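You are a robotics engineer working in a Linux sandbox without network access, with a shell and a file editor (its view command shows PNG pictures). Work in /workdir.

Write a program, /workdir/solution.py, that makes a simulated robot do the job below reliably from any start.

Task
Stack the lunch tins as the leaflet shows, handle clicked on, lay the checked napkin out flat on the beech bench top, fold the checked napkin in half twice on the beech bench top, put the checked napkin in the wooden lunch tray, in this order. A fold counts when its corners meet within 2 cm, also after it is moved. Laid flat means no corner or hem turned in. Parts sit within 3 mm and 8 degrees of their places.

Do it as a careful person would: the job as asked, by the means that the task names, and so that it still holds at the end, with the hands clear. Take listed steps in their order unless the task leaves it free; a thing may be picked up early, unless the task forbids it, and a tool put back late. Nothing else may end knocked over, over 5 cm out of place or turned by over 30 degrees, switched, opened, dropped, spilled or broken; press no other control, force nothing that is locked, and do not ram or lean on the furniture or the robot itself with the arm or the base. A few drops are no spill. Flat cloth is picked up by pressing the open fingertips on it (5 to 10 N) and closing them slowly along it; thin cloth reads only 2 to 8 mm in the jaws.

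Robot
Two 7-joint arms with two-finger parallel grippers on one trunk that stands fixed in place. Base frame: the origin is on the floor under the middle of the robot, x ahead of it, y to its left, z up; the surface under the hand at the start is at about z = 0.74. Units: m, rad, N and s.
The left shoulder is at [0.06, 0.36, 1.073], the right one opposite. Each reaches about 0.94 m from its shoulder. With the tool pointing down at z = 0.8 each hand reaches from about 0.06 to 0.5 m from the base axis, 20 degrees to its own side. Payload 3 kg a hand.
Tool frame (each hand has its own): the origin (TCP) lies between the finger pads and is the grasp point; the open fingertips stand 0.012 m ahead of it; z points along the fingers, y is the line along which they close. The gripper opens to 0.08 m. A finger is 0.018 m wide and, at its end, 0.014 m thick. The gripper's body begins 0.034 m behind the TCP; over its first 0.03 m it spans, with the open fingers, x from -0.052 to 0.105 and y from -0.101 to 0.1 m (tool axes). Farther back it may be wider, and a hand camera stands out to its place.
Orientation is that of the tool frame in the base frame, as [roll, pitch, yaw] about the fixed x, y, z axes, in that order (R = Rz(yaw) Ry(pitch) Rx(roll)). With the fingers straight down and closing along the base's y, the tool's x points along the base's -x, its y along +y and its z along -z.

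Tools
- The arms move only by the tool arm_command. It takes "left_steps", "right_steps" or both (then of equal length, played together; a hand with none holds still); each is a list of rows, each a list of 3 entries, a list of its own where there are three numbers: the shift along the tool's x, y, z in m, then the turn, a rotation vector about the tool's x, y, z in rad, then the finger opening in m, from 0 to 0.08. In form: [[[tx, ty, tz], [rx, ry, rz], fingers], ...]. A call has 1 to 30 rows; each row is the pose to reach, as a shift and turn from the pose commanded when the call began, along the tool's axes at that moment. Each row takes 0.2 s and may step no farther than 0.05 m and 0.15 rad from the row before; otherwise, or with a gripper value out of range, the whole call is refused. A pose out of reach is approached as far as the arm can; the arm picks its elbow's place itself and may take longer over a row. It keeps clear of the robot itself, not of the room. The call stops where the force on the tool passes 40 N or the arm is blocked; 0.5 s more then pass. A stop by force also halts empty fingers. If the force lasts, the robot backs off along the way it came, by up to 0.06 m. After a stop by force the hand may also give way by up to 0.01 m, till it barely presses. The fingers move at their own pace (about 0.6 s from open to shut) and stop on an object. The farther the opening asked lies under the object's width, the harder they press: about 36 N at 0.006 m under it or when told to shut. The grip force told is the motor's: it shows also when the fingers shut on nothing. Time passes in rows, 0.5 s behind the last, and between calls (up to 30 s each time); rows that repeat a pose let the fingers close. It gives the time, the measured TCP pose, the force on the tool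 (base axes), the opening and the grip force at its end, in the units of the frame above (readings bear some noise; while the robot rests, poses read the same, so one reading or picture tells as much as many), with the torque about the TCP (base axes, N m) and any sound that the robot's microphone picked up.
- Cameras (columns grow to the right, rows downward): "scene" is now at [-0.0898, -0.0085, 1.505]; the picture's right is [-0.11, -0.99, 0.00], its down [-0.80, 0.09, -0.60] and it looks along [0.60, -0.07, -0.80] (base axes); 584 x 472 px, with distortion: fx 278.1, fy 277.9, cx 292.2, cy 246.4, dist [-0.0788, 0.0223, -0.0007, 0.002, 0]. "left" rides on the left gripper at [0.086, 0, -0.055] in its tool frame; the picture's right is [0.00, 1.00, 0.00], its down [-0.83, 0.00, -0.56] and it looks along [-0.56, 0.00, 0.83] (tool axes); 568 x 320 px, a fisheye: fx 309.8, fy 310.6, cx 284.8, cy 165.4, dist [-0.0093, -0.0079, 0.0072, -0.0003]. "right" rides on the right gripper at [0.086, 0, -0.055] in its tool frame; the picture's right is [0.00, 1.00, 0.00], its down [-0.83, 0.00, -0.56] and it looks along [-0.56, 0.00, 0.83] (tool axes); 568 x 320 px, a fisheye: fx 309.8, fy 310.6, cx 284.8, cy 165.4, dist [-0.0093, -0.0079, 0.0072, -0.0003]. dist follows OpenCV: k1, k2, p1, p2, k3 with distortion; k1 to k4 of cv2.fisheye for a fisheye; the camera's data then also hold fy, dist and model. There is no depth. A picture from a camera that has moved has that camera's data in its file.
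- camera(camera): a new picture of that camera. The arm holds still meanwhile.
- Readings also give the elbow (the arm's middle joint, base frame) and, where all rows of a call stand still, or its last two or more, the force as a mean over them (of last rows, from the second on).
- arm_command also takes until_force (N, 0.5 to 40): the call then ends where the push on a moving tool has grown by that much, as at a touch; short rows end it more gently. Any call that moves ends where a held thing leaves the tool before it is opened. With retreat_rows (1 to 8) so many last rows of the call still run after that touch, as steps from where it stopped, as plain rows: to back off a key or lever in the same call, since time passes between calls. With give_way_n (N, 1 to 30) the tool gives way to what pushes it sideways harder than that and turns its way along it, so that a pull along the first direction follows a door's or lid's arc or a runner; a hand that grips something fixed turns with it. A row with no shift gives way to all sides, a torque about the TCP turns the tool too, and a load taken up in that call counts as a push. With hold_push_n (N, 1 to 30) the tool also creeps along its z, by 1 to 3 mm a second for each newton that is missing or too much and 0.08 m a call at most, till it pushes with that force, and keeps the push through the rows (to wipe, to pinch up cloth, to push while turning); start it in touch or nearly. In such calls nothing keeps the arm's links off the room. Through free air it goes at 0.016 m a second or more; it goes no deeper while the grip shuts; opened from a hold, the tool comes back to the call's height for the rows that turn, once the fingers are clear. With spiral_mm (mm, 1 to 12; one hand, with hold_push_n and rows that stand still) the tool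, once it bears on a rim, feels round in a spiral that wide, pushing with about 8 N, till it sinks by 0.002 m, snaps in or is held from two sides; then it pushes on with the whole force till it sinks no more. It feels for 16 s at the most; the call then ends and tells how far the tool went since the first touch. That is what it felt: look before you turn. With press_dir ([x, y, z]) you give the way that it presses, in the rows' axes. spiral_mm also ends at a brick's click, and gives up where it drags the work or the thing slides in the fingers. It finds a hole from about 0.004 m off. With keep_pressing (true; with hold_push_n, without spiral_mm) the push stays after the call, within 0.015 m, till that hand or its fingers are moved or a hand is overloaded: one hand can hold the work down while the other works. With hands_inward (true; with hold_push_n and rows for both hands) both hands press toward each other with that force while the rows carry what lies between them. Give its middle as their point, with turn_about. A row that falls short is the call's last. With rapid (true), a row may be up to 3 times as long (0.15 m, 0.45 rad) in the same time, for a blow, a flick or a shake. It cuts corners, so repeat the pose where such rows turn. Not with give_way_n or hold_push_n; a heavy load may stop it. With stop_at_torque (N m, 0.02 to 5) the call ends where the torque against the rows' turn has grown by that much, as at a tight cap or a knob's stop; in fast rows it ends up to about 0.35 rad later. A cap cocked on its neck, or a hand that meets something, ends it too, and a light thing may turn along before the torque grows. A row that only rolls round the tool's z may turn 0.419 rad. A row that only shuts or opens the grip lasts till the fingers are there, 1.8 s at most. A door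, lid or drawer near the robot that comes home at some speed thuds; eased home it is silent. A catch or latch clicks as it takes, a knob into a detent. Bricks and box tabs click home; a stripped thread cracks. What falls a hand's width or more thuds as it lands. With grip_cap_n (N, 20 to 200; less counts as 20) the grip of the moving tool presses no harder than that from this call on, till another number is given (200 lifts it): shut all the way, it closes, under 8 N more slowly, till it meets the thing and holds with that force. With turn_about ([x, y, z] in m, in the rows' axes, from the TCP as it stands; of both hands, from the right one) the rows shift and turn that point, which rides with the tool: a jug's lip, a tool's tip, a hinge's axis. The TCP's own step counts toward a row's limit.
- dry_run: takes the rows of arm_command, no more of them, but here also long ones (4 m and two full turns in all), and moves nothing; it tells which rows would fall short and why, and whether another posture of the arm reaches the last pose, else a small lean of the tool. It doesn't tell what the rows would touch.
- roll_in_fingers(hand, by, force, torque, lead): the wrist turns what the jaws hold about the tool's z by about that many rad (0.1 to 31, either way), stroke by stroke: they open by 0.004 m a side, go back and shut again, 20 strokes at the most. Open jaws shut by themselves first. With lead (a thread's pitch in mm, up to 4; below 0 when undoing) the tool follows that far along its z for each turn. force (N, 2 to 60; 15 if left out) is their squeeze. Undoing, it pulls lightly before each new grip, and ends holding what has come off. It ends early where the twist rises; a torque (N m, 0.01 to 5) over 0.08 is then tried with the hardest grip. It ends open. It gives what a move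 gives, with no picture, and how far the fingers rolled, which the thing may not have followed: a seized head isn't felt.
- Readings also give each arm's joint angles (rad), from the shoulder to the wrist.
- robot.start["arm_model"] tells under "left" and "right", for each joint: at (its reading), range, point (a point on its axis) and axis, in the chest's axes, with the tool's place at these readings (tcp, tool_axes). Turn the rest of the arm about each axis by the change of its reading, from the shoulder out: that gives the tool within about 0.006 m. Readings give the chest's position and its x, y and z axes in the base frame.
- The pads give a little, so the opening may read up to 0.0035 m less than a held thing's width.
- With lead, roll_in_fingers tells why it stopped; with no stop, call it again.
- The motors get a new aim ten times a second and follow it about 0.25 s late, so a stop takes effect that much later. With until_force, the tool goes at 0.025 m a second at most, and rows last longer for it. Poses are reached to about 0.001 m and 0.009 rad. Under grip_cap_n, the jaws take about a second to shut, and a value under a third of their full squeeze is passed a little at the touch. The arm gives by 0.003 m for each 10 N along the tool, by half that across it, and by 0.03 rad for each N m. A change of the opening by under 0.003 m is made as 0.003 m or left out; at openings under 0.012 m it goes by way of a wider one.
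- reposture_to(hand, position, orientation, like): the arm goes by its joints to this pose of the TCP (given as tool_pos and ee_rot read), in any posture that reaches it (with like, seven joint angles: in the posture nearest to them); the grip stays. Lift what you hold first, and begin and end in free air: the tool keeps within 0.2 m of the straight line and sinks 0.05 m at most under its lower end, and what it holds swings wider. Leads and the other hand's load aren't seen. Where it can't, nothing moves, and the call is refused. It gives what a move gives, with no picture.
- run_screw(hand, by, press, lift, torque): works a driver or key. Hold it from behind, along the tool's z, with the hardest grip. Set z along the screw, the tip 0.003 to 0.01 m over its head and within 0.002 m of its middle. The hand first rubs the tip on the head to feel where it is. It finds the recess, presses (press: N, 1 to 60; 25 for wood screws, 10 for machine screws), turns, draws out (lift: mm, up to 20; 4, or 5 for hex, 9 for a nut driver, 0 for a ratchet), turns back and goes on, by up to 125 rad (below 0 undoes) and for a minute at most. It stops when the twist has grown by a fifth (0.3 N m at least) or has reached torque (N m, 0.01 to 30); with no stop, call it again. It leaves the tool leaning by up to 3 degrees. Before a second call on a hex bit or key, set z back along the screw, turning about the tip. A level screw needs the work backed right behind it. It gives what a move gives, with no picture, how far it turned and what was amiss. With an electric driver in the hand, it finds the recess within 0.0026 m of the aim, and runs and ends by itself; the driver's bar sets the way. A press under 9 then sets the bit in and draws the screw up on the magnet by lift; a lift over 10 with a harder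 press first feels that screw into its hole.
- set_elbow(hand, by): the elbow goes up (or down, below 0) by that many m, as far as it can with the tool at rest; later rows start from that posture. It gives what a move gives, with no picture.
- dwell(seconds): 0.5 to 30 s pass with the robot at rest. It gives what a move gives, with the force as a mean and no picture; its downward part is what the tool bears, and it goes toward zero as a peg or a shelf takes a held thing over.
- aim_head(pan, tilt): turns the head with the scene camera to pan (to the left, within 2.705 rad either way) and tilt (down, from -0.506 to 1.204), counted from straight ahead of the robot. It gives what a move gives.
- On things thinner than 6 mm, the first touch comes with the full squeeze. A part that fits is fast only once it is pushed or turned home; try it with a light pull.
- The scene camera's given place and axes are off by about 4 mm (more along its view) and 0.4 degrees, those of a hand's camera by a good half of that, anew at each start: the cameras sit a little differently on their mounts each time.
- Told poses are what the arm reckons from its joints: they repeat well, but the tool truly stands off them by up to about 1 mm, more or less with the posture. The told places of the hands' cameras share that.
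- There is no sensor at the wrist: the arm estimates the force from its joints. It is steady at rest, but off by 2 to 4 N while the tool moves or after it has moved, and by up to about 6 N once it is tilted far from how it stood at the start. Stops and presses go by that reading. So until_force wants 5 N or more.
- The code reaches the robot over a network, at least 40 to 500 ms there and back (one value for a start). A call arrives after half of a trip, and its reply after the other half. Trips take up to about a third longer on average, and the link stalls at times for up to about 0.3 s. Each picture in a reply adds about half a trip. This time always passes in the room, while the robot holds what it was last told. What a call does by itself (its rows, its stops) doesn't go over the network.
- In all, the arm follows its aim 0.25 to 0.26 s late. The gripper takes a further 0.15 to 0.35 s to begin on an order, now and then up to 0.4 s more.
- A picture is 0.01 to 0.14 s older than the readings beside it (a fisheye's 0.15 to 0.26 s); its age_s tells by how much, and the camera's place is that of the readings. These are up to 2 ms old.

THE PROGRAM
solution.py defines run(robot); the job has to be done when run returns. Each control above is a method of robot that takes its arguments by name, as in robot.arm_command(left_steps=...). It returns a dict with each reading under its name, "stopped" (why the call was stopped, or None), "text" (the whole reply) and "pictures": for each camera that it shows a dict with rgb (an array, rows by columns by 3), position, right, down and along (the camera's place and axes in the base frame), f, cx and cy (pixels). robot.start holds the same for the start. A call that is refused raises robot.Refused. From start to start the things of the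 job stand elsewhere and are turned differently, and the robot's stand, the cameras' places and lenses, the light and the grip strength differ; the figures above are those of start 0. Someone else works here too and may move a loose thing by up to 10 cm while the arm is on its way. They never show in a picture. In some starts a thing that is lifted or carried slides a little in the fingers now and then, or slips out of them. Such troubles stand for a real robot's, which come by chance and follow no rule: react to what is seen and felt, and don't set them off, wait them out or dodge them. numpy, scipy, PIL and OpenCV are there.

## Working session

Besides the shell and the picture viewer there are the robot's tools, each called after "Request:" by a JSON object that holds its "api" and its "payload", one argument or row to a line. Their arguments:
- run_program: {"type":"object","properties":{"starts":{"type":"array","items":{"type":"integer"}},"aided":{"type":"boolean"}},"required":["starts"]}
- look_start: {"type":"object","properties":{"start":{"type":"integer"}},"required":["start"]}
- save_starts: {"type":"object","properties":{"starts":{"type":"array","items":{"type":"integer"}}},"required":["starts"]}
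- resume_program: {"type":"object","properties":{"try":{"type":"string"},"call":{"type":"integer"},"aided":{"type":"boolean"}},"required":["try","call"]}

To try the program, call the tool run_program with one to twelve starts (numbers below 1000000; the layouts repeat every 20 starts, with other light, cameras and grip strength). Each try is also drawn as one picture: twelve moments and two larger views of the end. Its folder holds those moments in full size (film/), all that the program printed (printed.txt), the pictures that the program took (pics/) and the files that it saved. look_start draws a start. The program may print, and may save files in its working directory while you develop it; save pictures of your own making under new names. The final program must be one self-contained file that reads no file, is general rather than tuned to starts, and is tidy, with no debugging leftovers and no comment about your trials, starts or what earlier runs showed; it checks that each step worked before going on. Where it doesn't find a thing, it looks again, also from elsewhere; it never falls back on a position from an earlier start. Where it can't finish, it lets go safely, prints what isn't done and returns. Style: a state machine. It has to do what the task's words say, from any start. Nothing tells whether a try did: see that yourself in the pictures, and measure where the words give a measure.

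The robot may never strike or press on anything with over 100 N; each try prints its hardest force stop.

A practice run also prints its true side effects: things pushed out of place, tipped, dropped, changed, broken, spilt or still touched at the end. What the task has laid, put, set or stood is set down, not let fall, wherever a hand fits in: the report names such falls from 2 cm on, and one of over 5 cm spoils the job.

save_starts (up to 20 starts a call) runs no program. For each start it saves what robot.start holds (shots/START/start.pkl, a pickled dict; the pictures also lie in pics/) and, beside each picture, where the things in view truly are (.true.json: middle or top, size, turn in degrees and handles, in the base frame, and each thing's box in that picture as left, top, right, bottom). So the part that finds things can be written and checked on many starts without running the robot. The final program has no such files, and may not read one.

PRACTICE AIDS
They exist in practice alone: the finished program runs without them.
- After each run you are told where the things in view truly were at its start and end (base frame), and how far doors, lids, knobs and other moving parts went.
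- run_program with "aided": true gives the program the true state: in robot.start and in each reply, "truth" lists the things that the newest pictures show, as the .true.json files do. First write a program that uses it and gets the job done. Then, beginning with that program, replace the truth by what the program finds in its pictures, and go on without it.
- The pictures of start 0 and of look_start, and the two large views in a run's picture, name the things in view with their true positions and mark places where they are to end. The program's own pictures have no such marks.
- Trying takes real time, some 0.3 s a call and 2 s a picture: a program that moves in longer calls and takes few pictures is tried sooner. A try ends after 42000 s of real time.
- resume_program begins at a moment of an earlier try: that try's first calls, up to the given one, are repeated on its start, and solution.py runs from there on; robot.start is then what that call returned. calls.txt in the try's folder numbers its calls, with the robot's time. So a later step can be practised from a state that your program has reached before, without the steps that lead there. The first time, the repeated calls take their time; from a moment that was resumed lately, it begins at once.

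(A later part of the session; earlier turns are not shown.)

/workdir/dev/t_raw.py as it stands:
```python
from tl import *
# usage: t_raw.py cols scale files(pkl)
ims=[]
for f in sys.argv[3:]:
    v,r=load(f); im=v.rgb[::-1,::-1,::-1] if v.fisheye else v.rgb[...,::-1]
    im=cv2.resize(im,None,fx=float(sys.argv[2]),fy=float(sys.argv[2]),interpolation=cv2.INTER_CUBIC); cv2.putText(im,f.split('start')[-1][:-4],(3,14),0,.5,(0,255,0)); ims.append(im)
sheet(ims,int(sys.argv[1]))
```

View /workdir/dev/a.png

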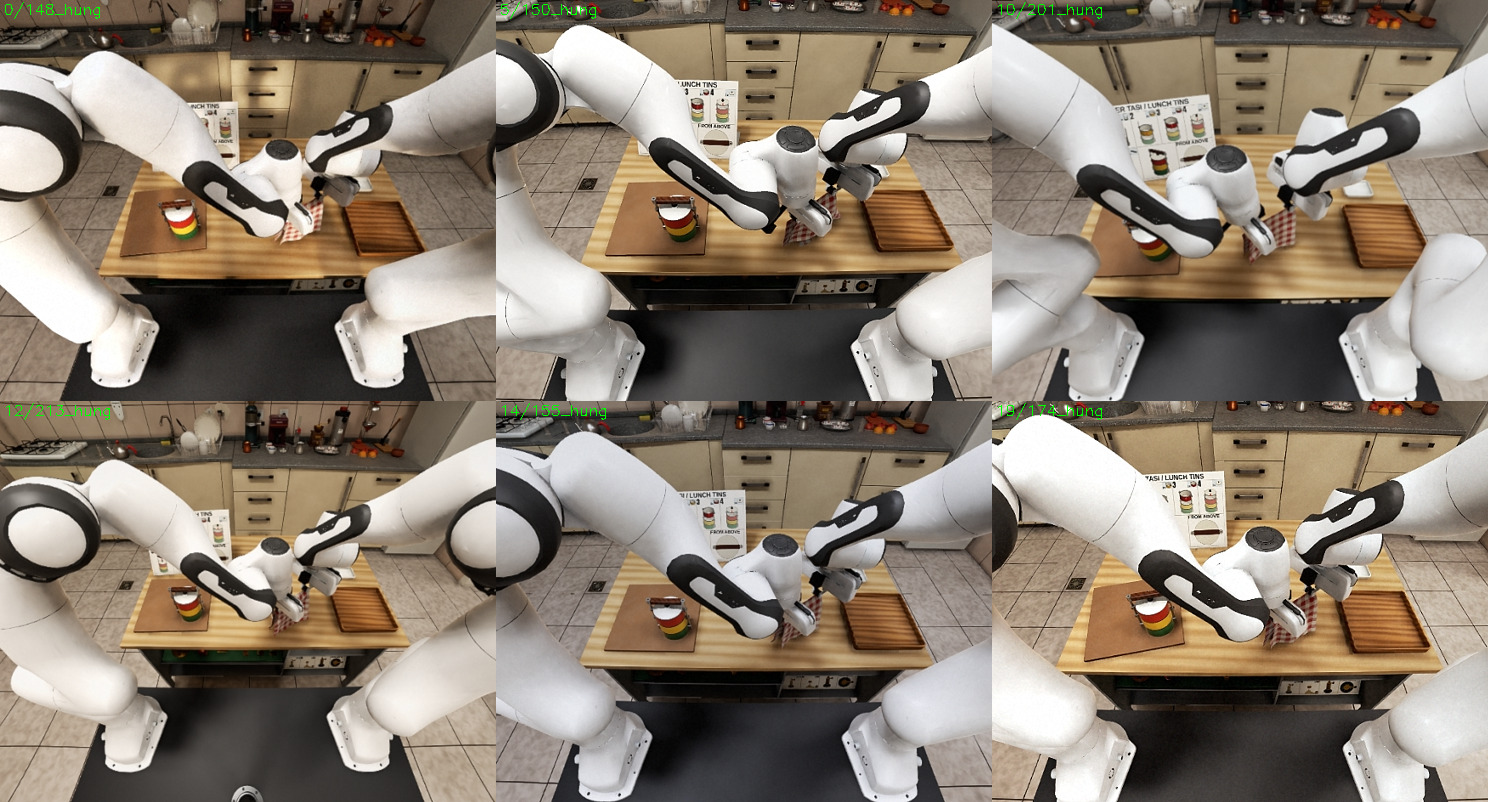

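```bash
cd /workdir; for r in 030 031; do cut -c1-190 runs/${r}_start10/log.txt; ls runs/${r}_start10/*.pkl | xargs -n1 basename | tr '\n' ' '; done; diff <(sed -n '/def fold_twice/,/def take_fold/p' runs/030_start10/solution.py | head -42) /dev/null | cut -c3-170; cd dev; python3 t_raw.py 3 0.85 $(ls ../runs/030_start10/*fold_twice.pkl ../runs/031_start10/*fold_twice.pkl ../runs/032_start10/*fold_twice.pkl)
```

```text
  berth [0.53, -0.325] 0.2 0.0102
   [2 t=129.6] folded open 0.50 top 0.759 [[759,-118,2],[761,-124,2],[455,43,0],[453,53,1]] P6,10
folded [-1, 1, 3, -8] 0.9867
   [4 t=133.5] astride open 0.50 top 0.759 [[759,-118,2],[761,-124,2],[455,43,0],[453,53,1]] P6,10
  border left -0.0951 0.5596
  border right -0.7175 -1.1607
   [9 t=140] press [('r', 1.8, 15.7, 12)]
   [11 t=141.0] fold_twice open 0.46 top 0.793 [[744,-128,3],[749,-134,4],[453,32,0],[460,37,0]] P7,8
   [13 t=142.3] fold_twice open 0.46 top 0.773 [[736,-126,3],[744,-132,5],[457,28,0],[466,32,1]] P9,10
  hem [np.float64(12.743634538663551), np.float64(13.440091300094108)] 7.8575
   [17 t=149] press [('l', 1.8, 13.9, 11)]
   [19 t=150.0] fold_twice open 0.45 top 0.793 [[731,-112,3],[743,-130,8],[467,30,0],[492,35,0]] P22,25
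   [21 t=151.8] fold_twice open 0.44 top 0.793 [[732,-107,3],[743,-130,8],[467,30,0],[492,35,0]] P25,25
  plan [0.545, -0.015] 121.4056 -1 0.0209
   [23 t=156.1] hoist open 0.15 top 0.937 [[364,-41,27],[526,-182,7],[397,-133,0],[356,-40,39]] P14,101
   [29 t=167.8] folded open 0.34 top 0.776 [[440,25,0],[558,-152,0],[459,-201,0],[439,26,1]] P1,110
folded [84, 13, 89, -8] 1.3623
TROUBLE the fold is not neat
002_folded.pkl 004_astride.pkl 005_astride.pkl 011_fold_twice.pkl 013_fold_twice.pkl 019_fold_twice.pkl 021_fold_twice.pkl 023_hoist.pkl 029_folded.pkl 031_folded.pkl   berth [0.53, -0.325] 0.2 0.0102
   [2 t=129.6] folded open 0.50 top 0.759 [[759,-118,2],[761,-124,2],[455,43,0],[453,53,1]] P6,10
folded [-1, 1, 2, -8] 0.9852
   [4 t=133.5] astride open 0.50 top 0.759 [[759,-118,2],[761,-124,2],[455,43,0],[453,53,1]] P6,10
  border left -0.2311 1.1993
  border right -0.771 -0.6597
   [9 t=140] press [('r', 2.5, 15.1, 10)]
   [12 t=142.4] fold_twice open 0.43 top 0.796 [[714,-144,2],[716,-148,3],[451,-7,0],[449,2,1]] P4,9
  ends 306.287 -1.6401
   [14 t=144.2] fold_twice open 0.43 top 0.797 [[714,-143,2],[716,-148,3],[451,-7,0],[449,2,1]] P5,9
  width 0.0032 [-2.0, 0.0, 5.0]
   [16 t=147.3] fold_twice open 0.41 top 0.797 [[698,-117,2],[700,-123,3],[453,-9,0],[454,1,1]] P6,10
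   [18 t=148.4] fold_twice open 0.39 top 0.797 [[690,-102,5],[692,-107,2],[452,-9,0],[455,0,1]] P6,9
  plan [0.545, -0.015] 121.4056 -1 0.0209
   [20 t=153.0] hoist open 0.09 top 0.937 [[365,-31,60],[363,-40,54],[396,-95,0],[355,-74,13]] S93
   [26 t=165.7] folded open 0.29 top 0.773 [[471,27,0],[470,11,0],[436,-66,0],[438,-18,0]] S99
folded [23, 18, 28, -4] 1.1617
002_folded.pkl 004_astride.pkl 005_astride.pkl 012_fold_twice.pkl 014_fold_twice.pkl 016_fold_twice.pkl 018_fold_twice.pkl 020_hoist.pkl 026_folded.pkl 42d0
    def fold_twice(self, cloth):
        """The same across the middle of the strip.

        Fingertips gather only the layer they touch and what lies on it. So one hand draws the upper layer back a
        little while the other pinches the edge of the lower one.
        """
        arms = self.arms
        spine, hem = sorted((self.quad + np.roll(self.quad, -1, 0))[::2] / 2, key=lambda middle: -middle @ self.folds[0])
        to_spine = unit(spine - hem)
        grips, at_spine, at_hem = self.crosswise(hem, to_spine)
        grips = self.astride(cloth, grips)
        if not self.pinch({at_spine: grips[at_spine]}, force=10):
            self.put_back([at_spine])
            raise Trouble("the napkin's middle was not caught")
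        lifted = arms.pose[at_spine]
        self.glance(at_hem, hem, 0.07, 0.0006)
        arms.go(at_spine, lifted.shifted(*to_spine * DRAW_BACK, -0.02), speed=0.05)
        close = self.glance(at_hem, hem, 0.07, 0.0006)
        along = across(to_spine)
        edges = [close.edge_at(grips[at_hem].point[:2] + along * by, to_spine) for by in (-0.03, 0.03)]
        if any(edge is None for edge in edges):
            raise Trouble("the napkin's open edge is not to be seen")
        spot = np.mean(edges, 0)
        slip = nearest_angle(close.phase(spot + to_spine * 0.007, along, 0.25) - cloth.phase(grips[at_hem].point[:2] + to_spine * 0.03, along), 0, 2 * np.pi)
        log('  hem', [(edge - hem) @ to_spine * 1000 for edge in edges], slip / np.pi * CHECK * 1000)
        spot += to_spine * (OVERLAP - 0.009) - along * CHECK * slip / np.pi
        if not self.pinch({at_hem: grips[at_hem].but(point=vec(spot, 0))}, force=10):
            raise Trouble("the napkin's middle was not caught")
        self.glance(at_hem, hem, 0.07, 0.0006)
        arms.go(at_spine, lifted, speed=0.05)
        self.glance(at_hem, hem, 0.07, 0.0006)
        to_left = self.hands_along(to_spine)
        self.lay_packet(self.plan_packet((-1, 1), to_left, 0.153), 1, to_left)

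    def take_fold(self, fold):
    def fold_twice(self):
        self.napkin.fold_twice(self.cloth)
        self.done = 3
        return "fetch_tray"

    def fetch_tray(self):
        self.tray.slide(self.napkin.berth)
```

View /workdir/dev/a.png

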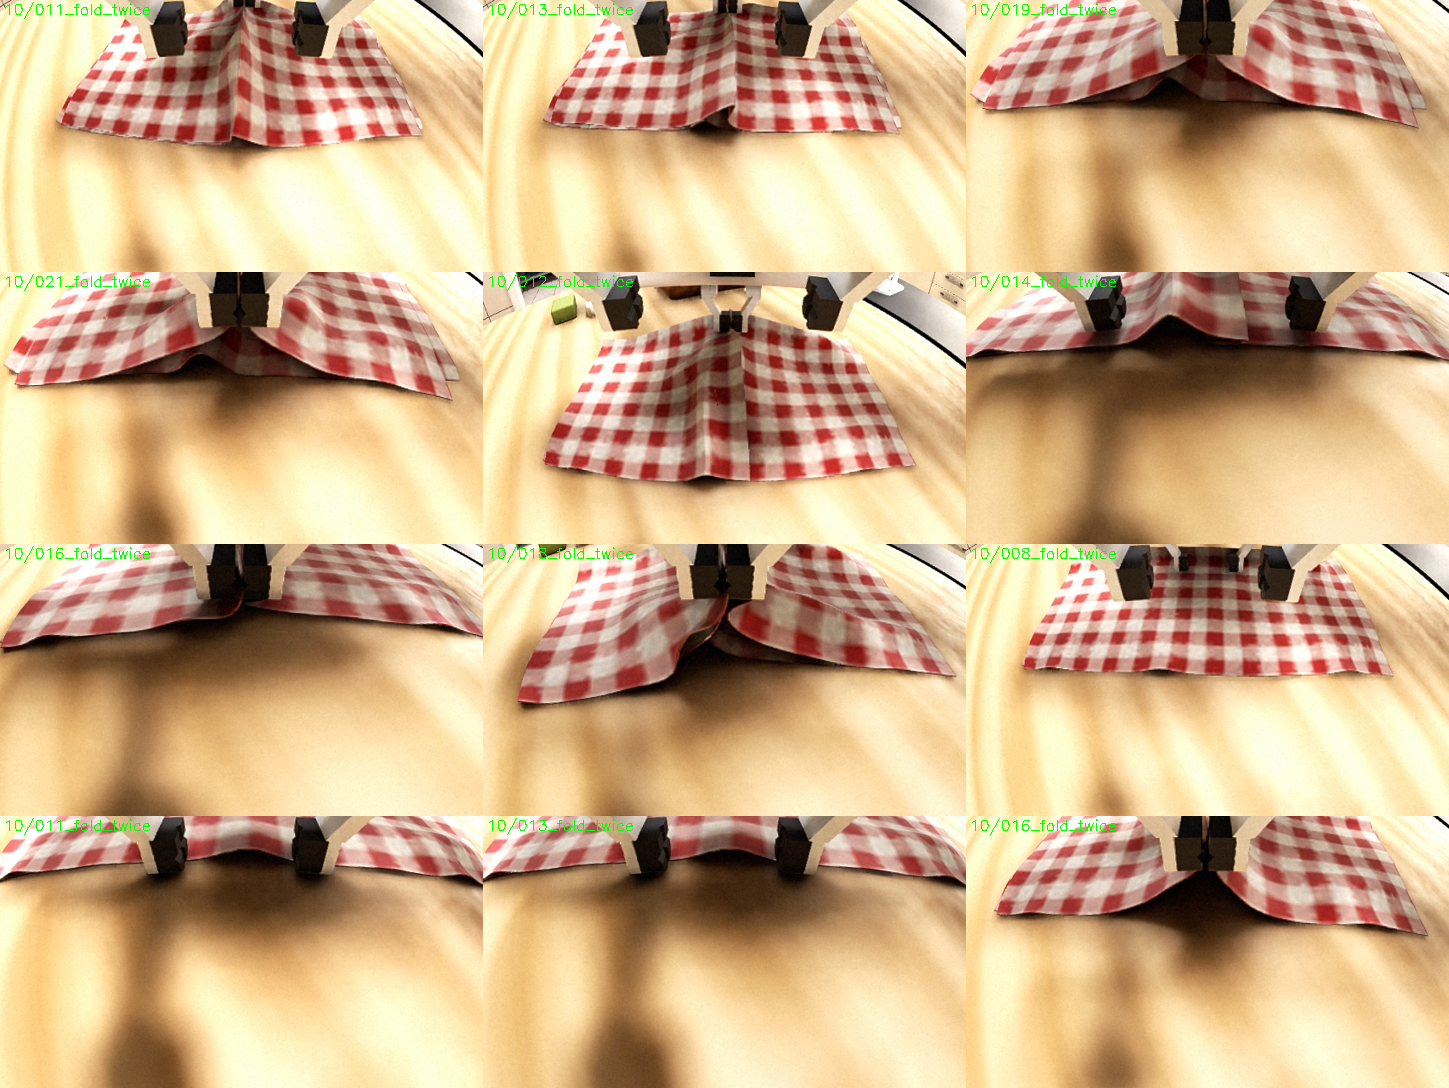

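```bash
cd /workdir; wc -l dev/p*.py; cat dev/build.sh
```

```text
  252 dev/p1_core.py
   99 dev/p2_arms.py
  117 dev/p3_room.py
  220 dev/p4_partsee.py
  311 dev/p5_tins.py
  180 dev/p6_clothsee.py
  570 dev/p7_napkin.py
   73 dev/p8_tray.py
  117 dev/p9_job.py
 1939 total
#!/bin/bash
# build.sh extra files...  -> solution.py
cd /workdir/dev; cat p[0-9]*.py "$@" > ../solution.py; python3 -m py_compile ../solution.py && wc -l ../solution.py
```

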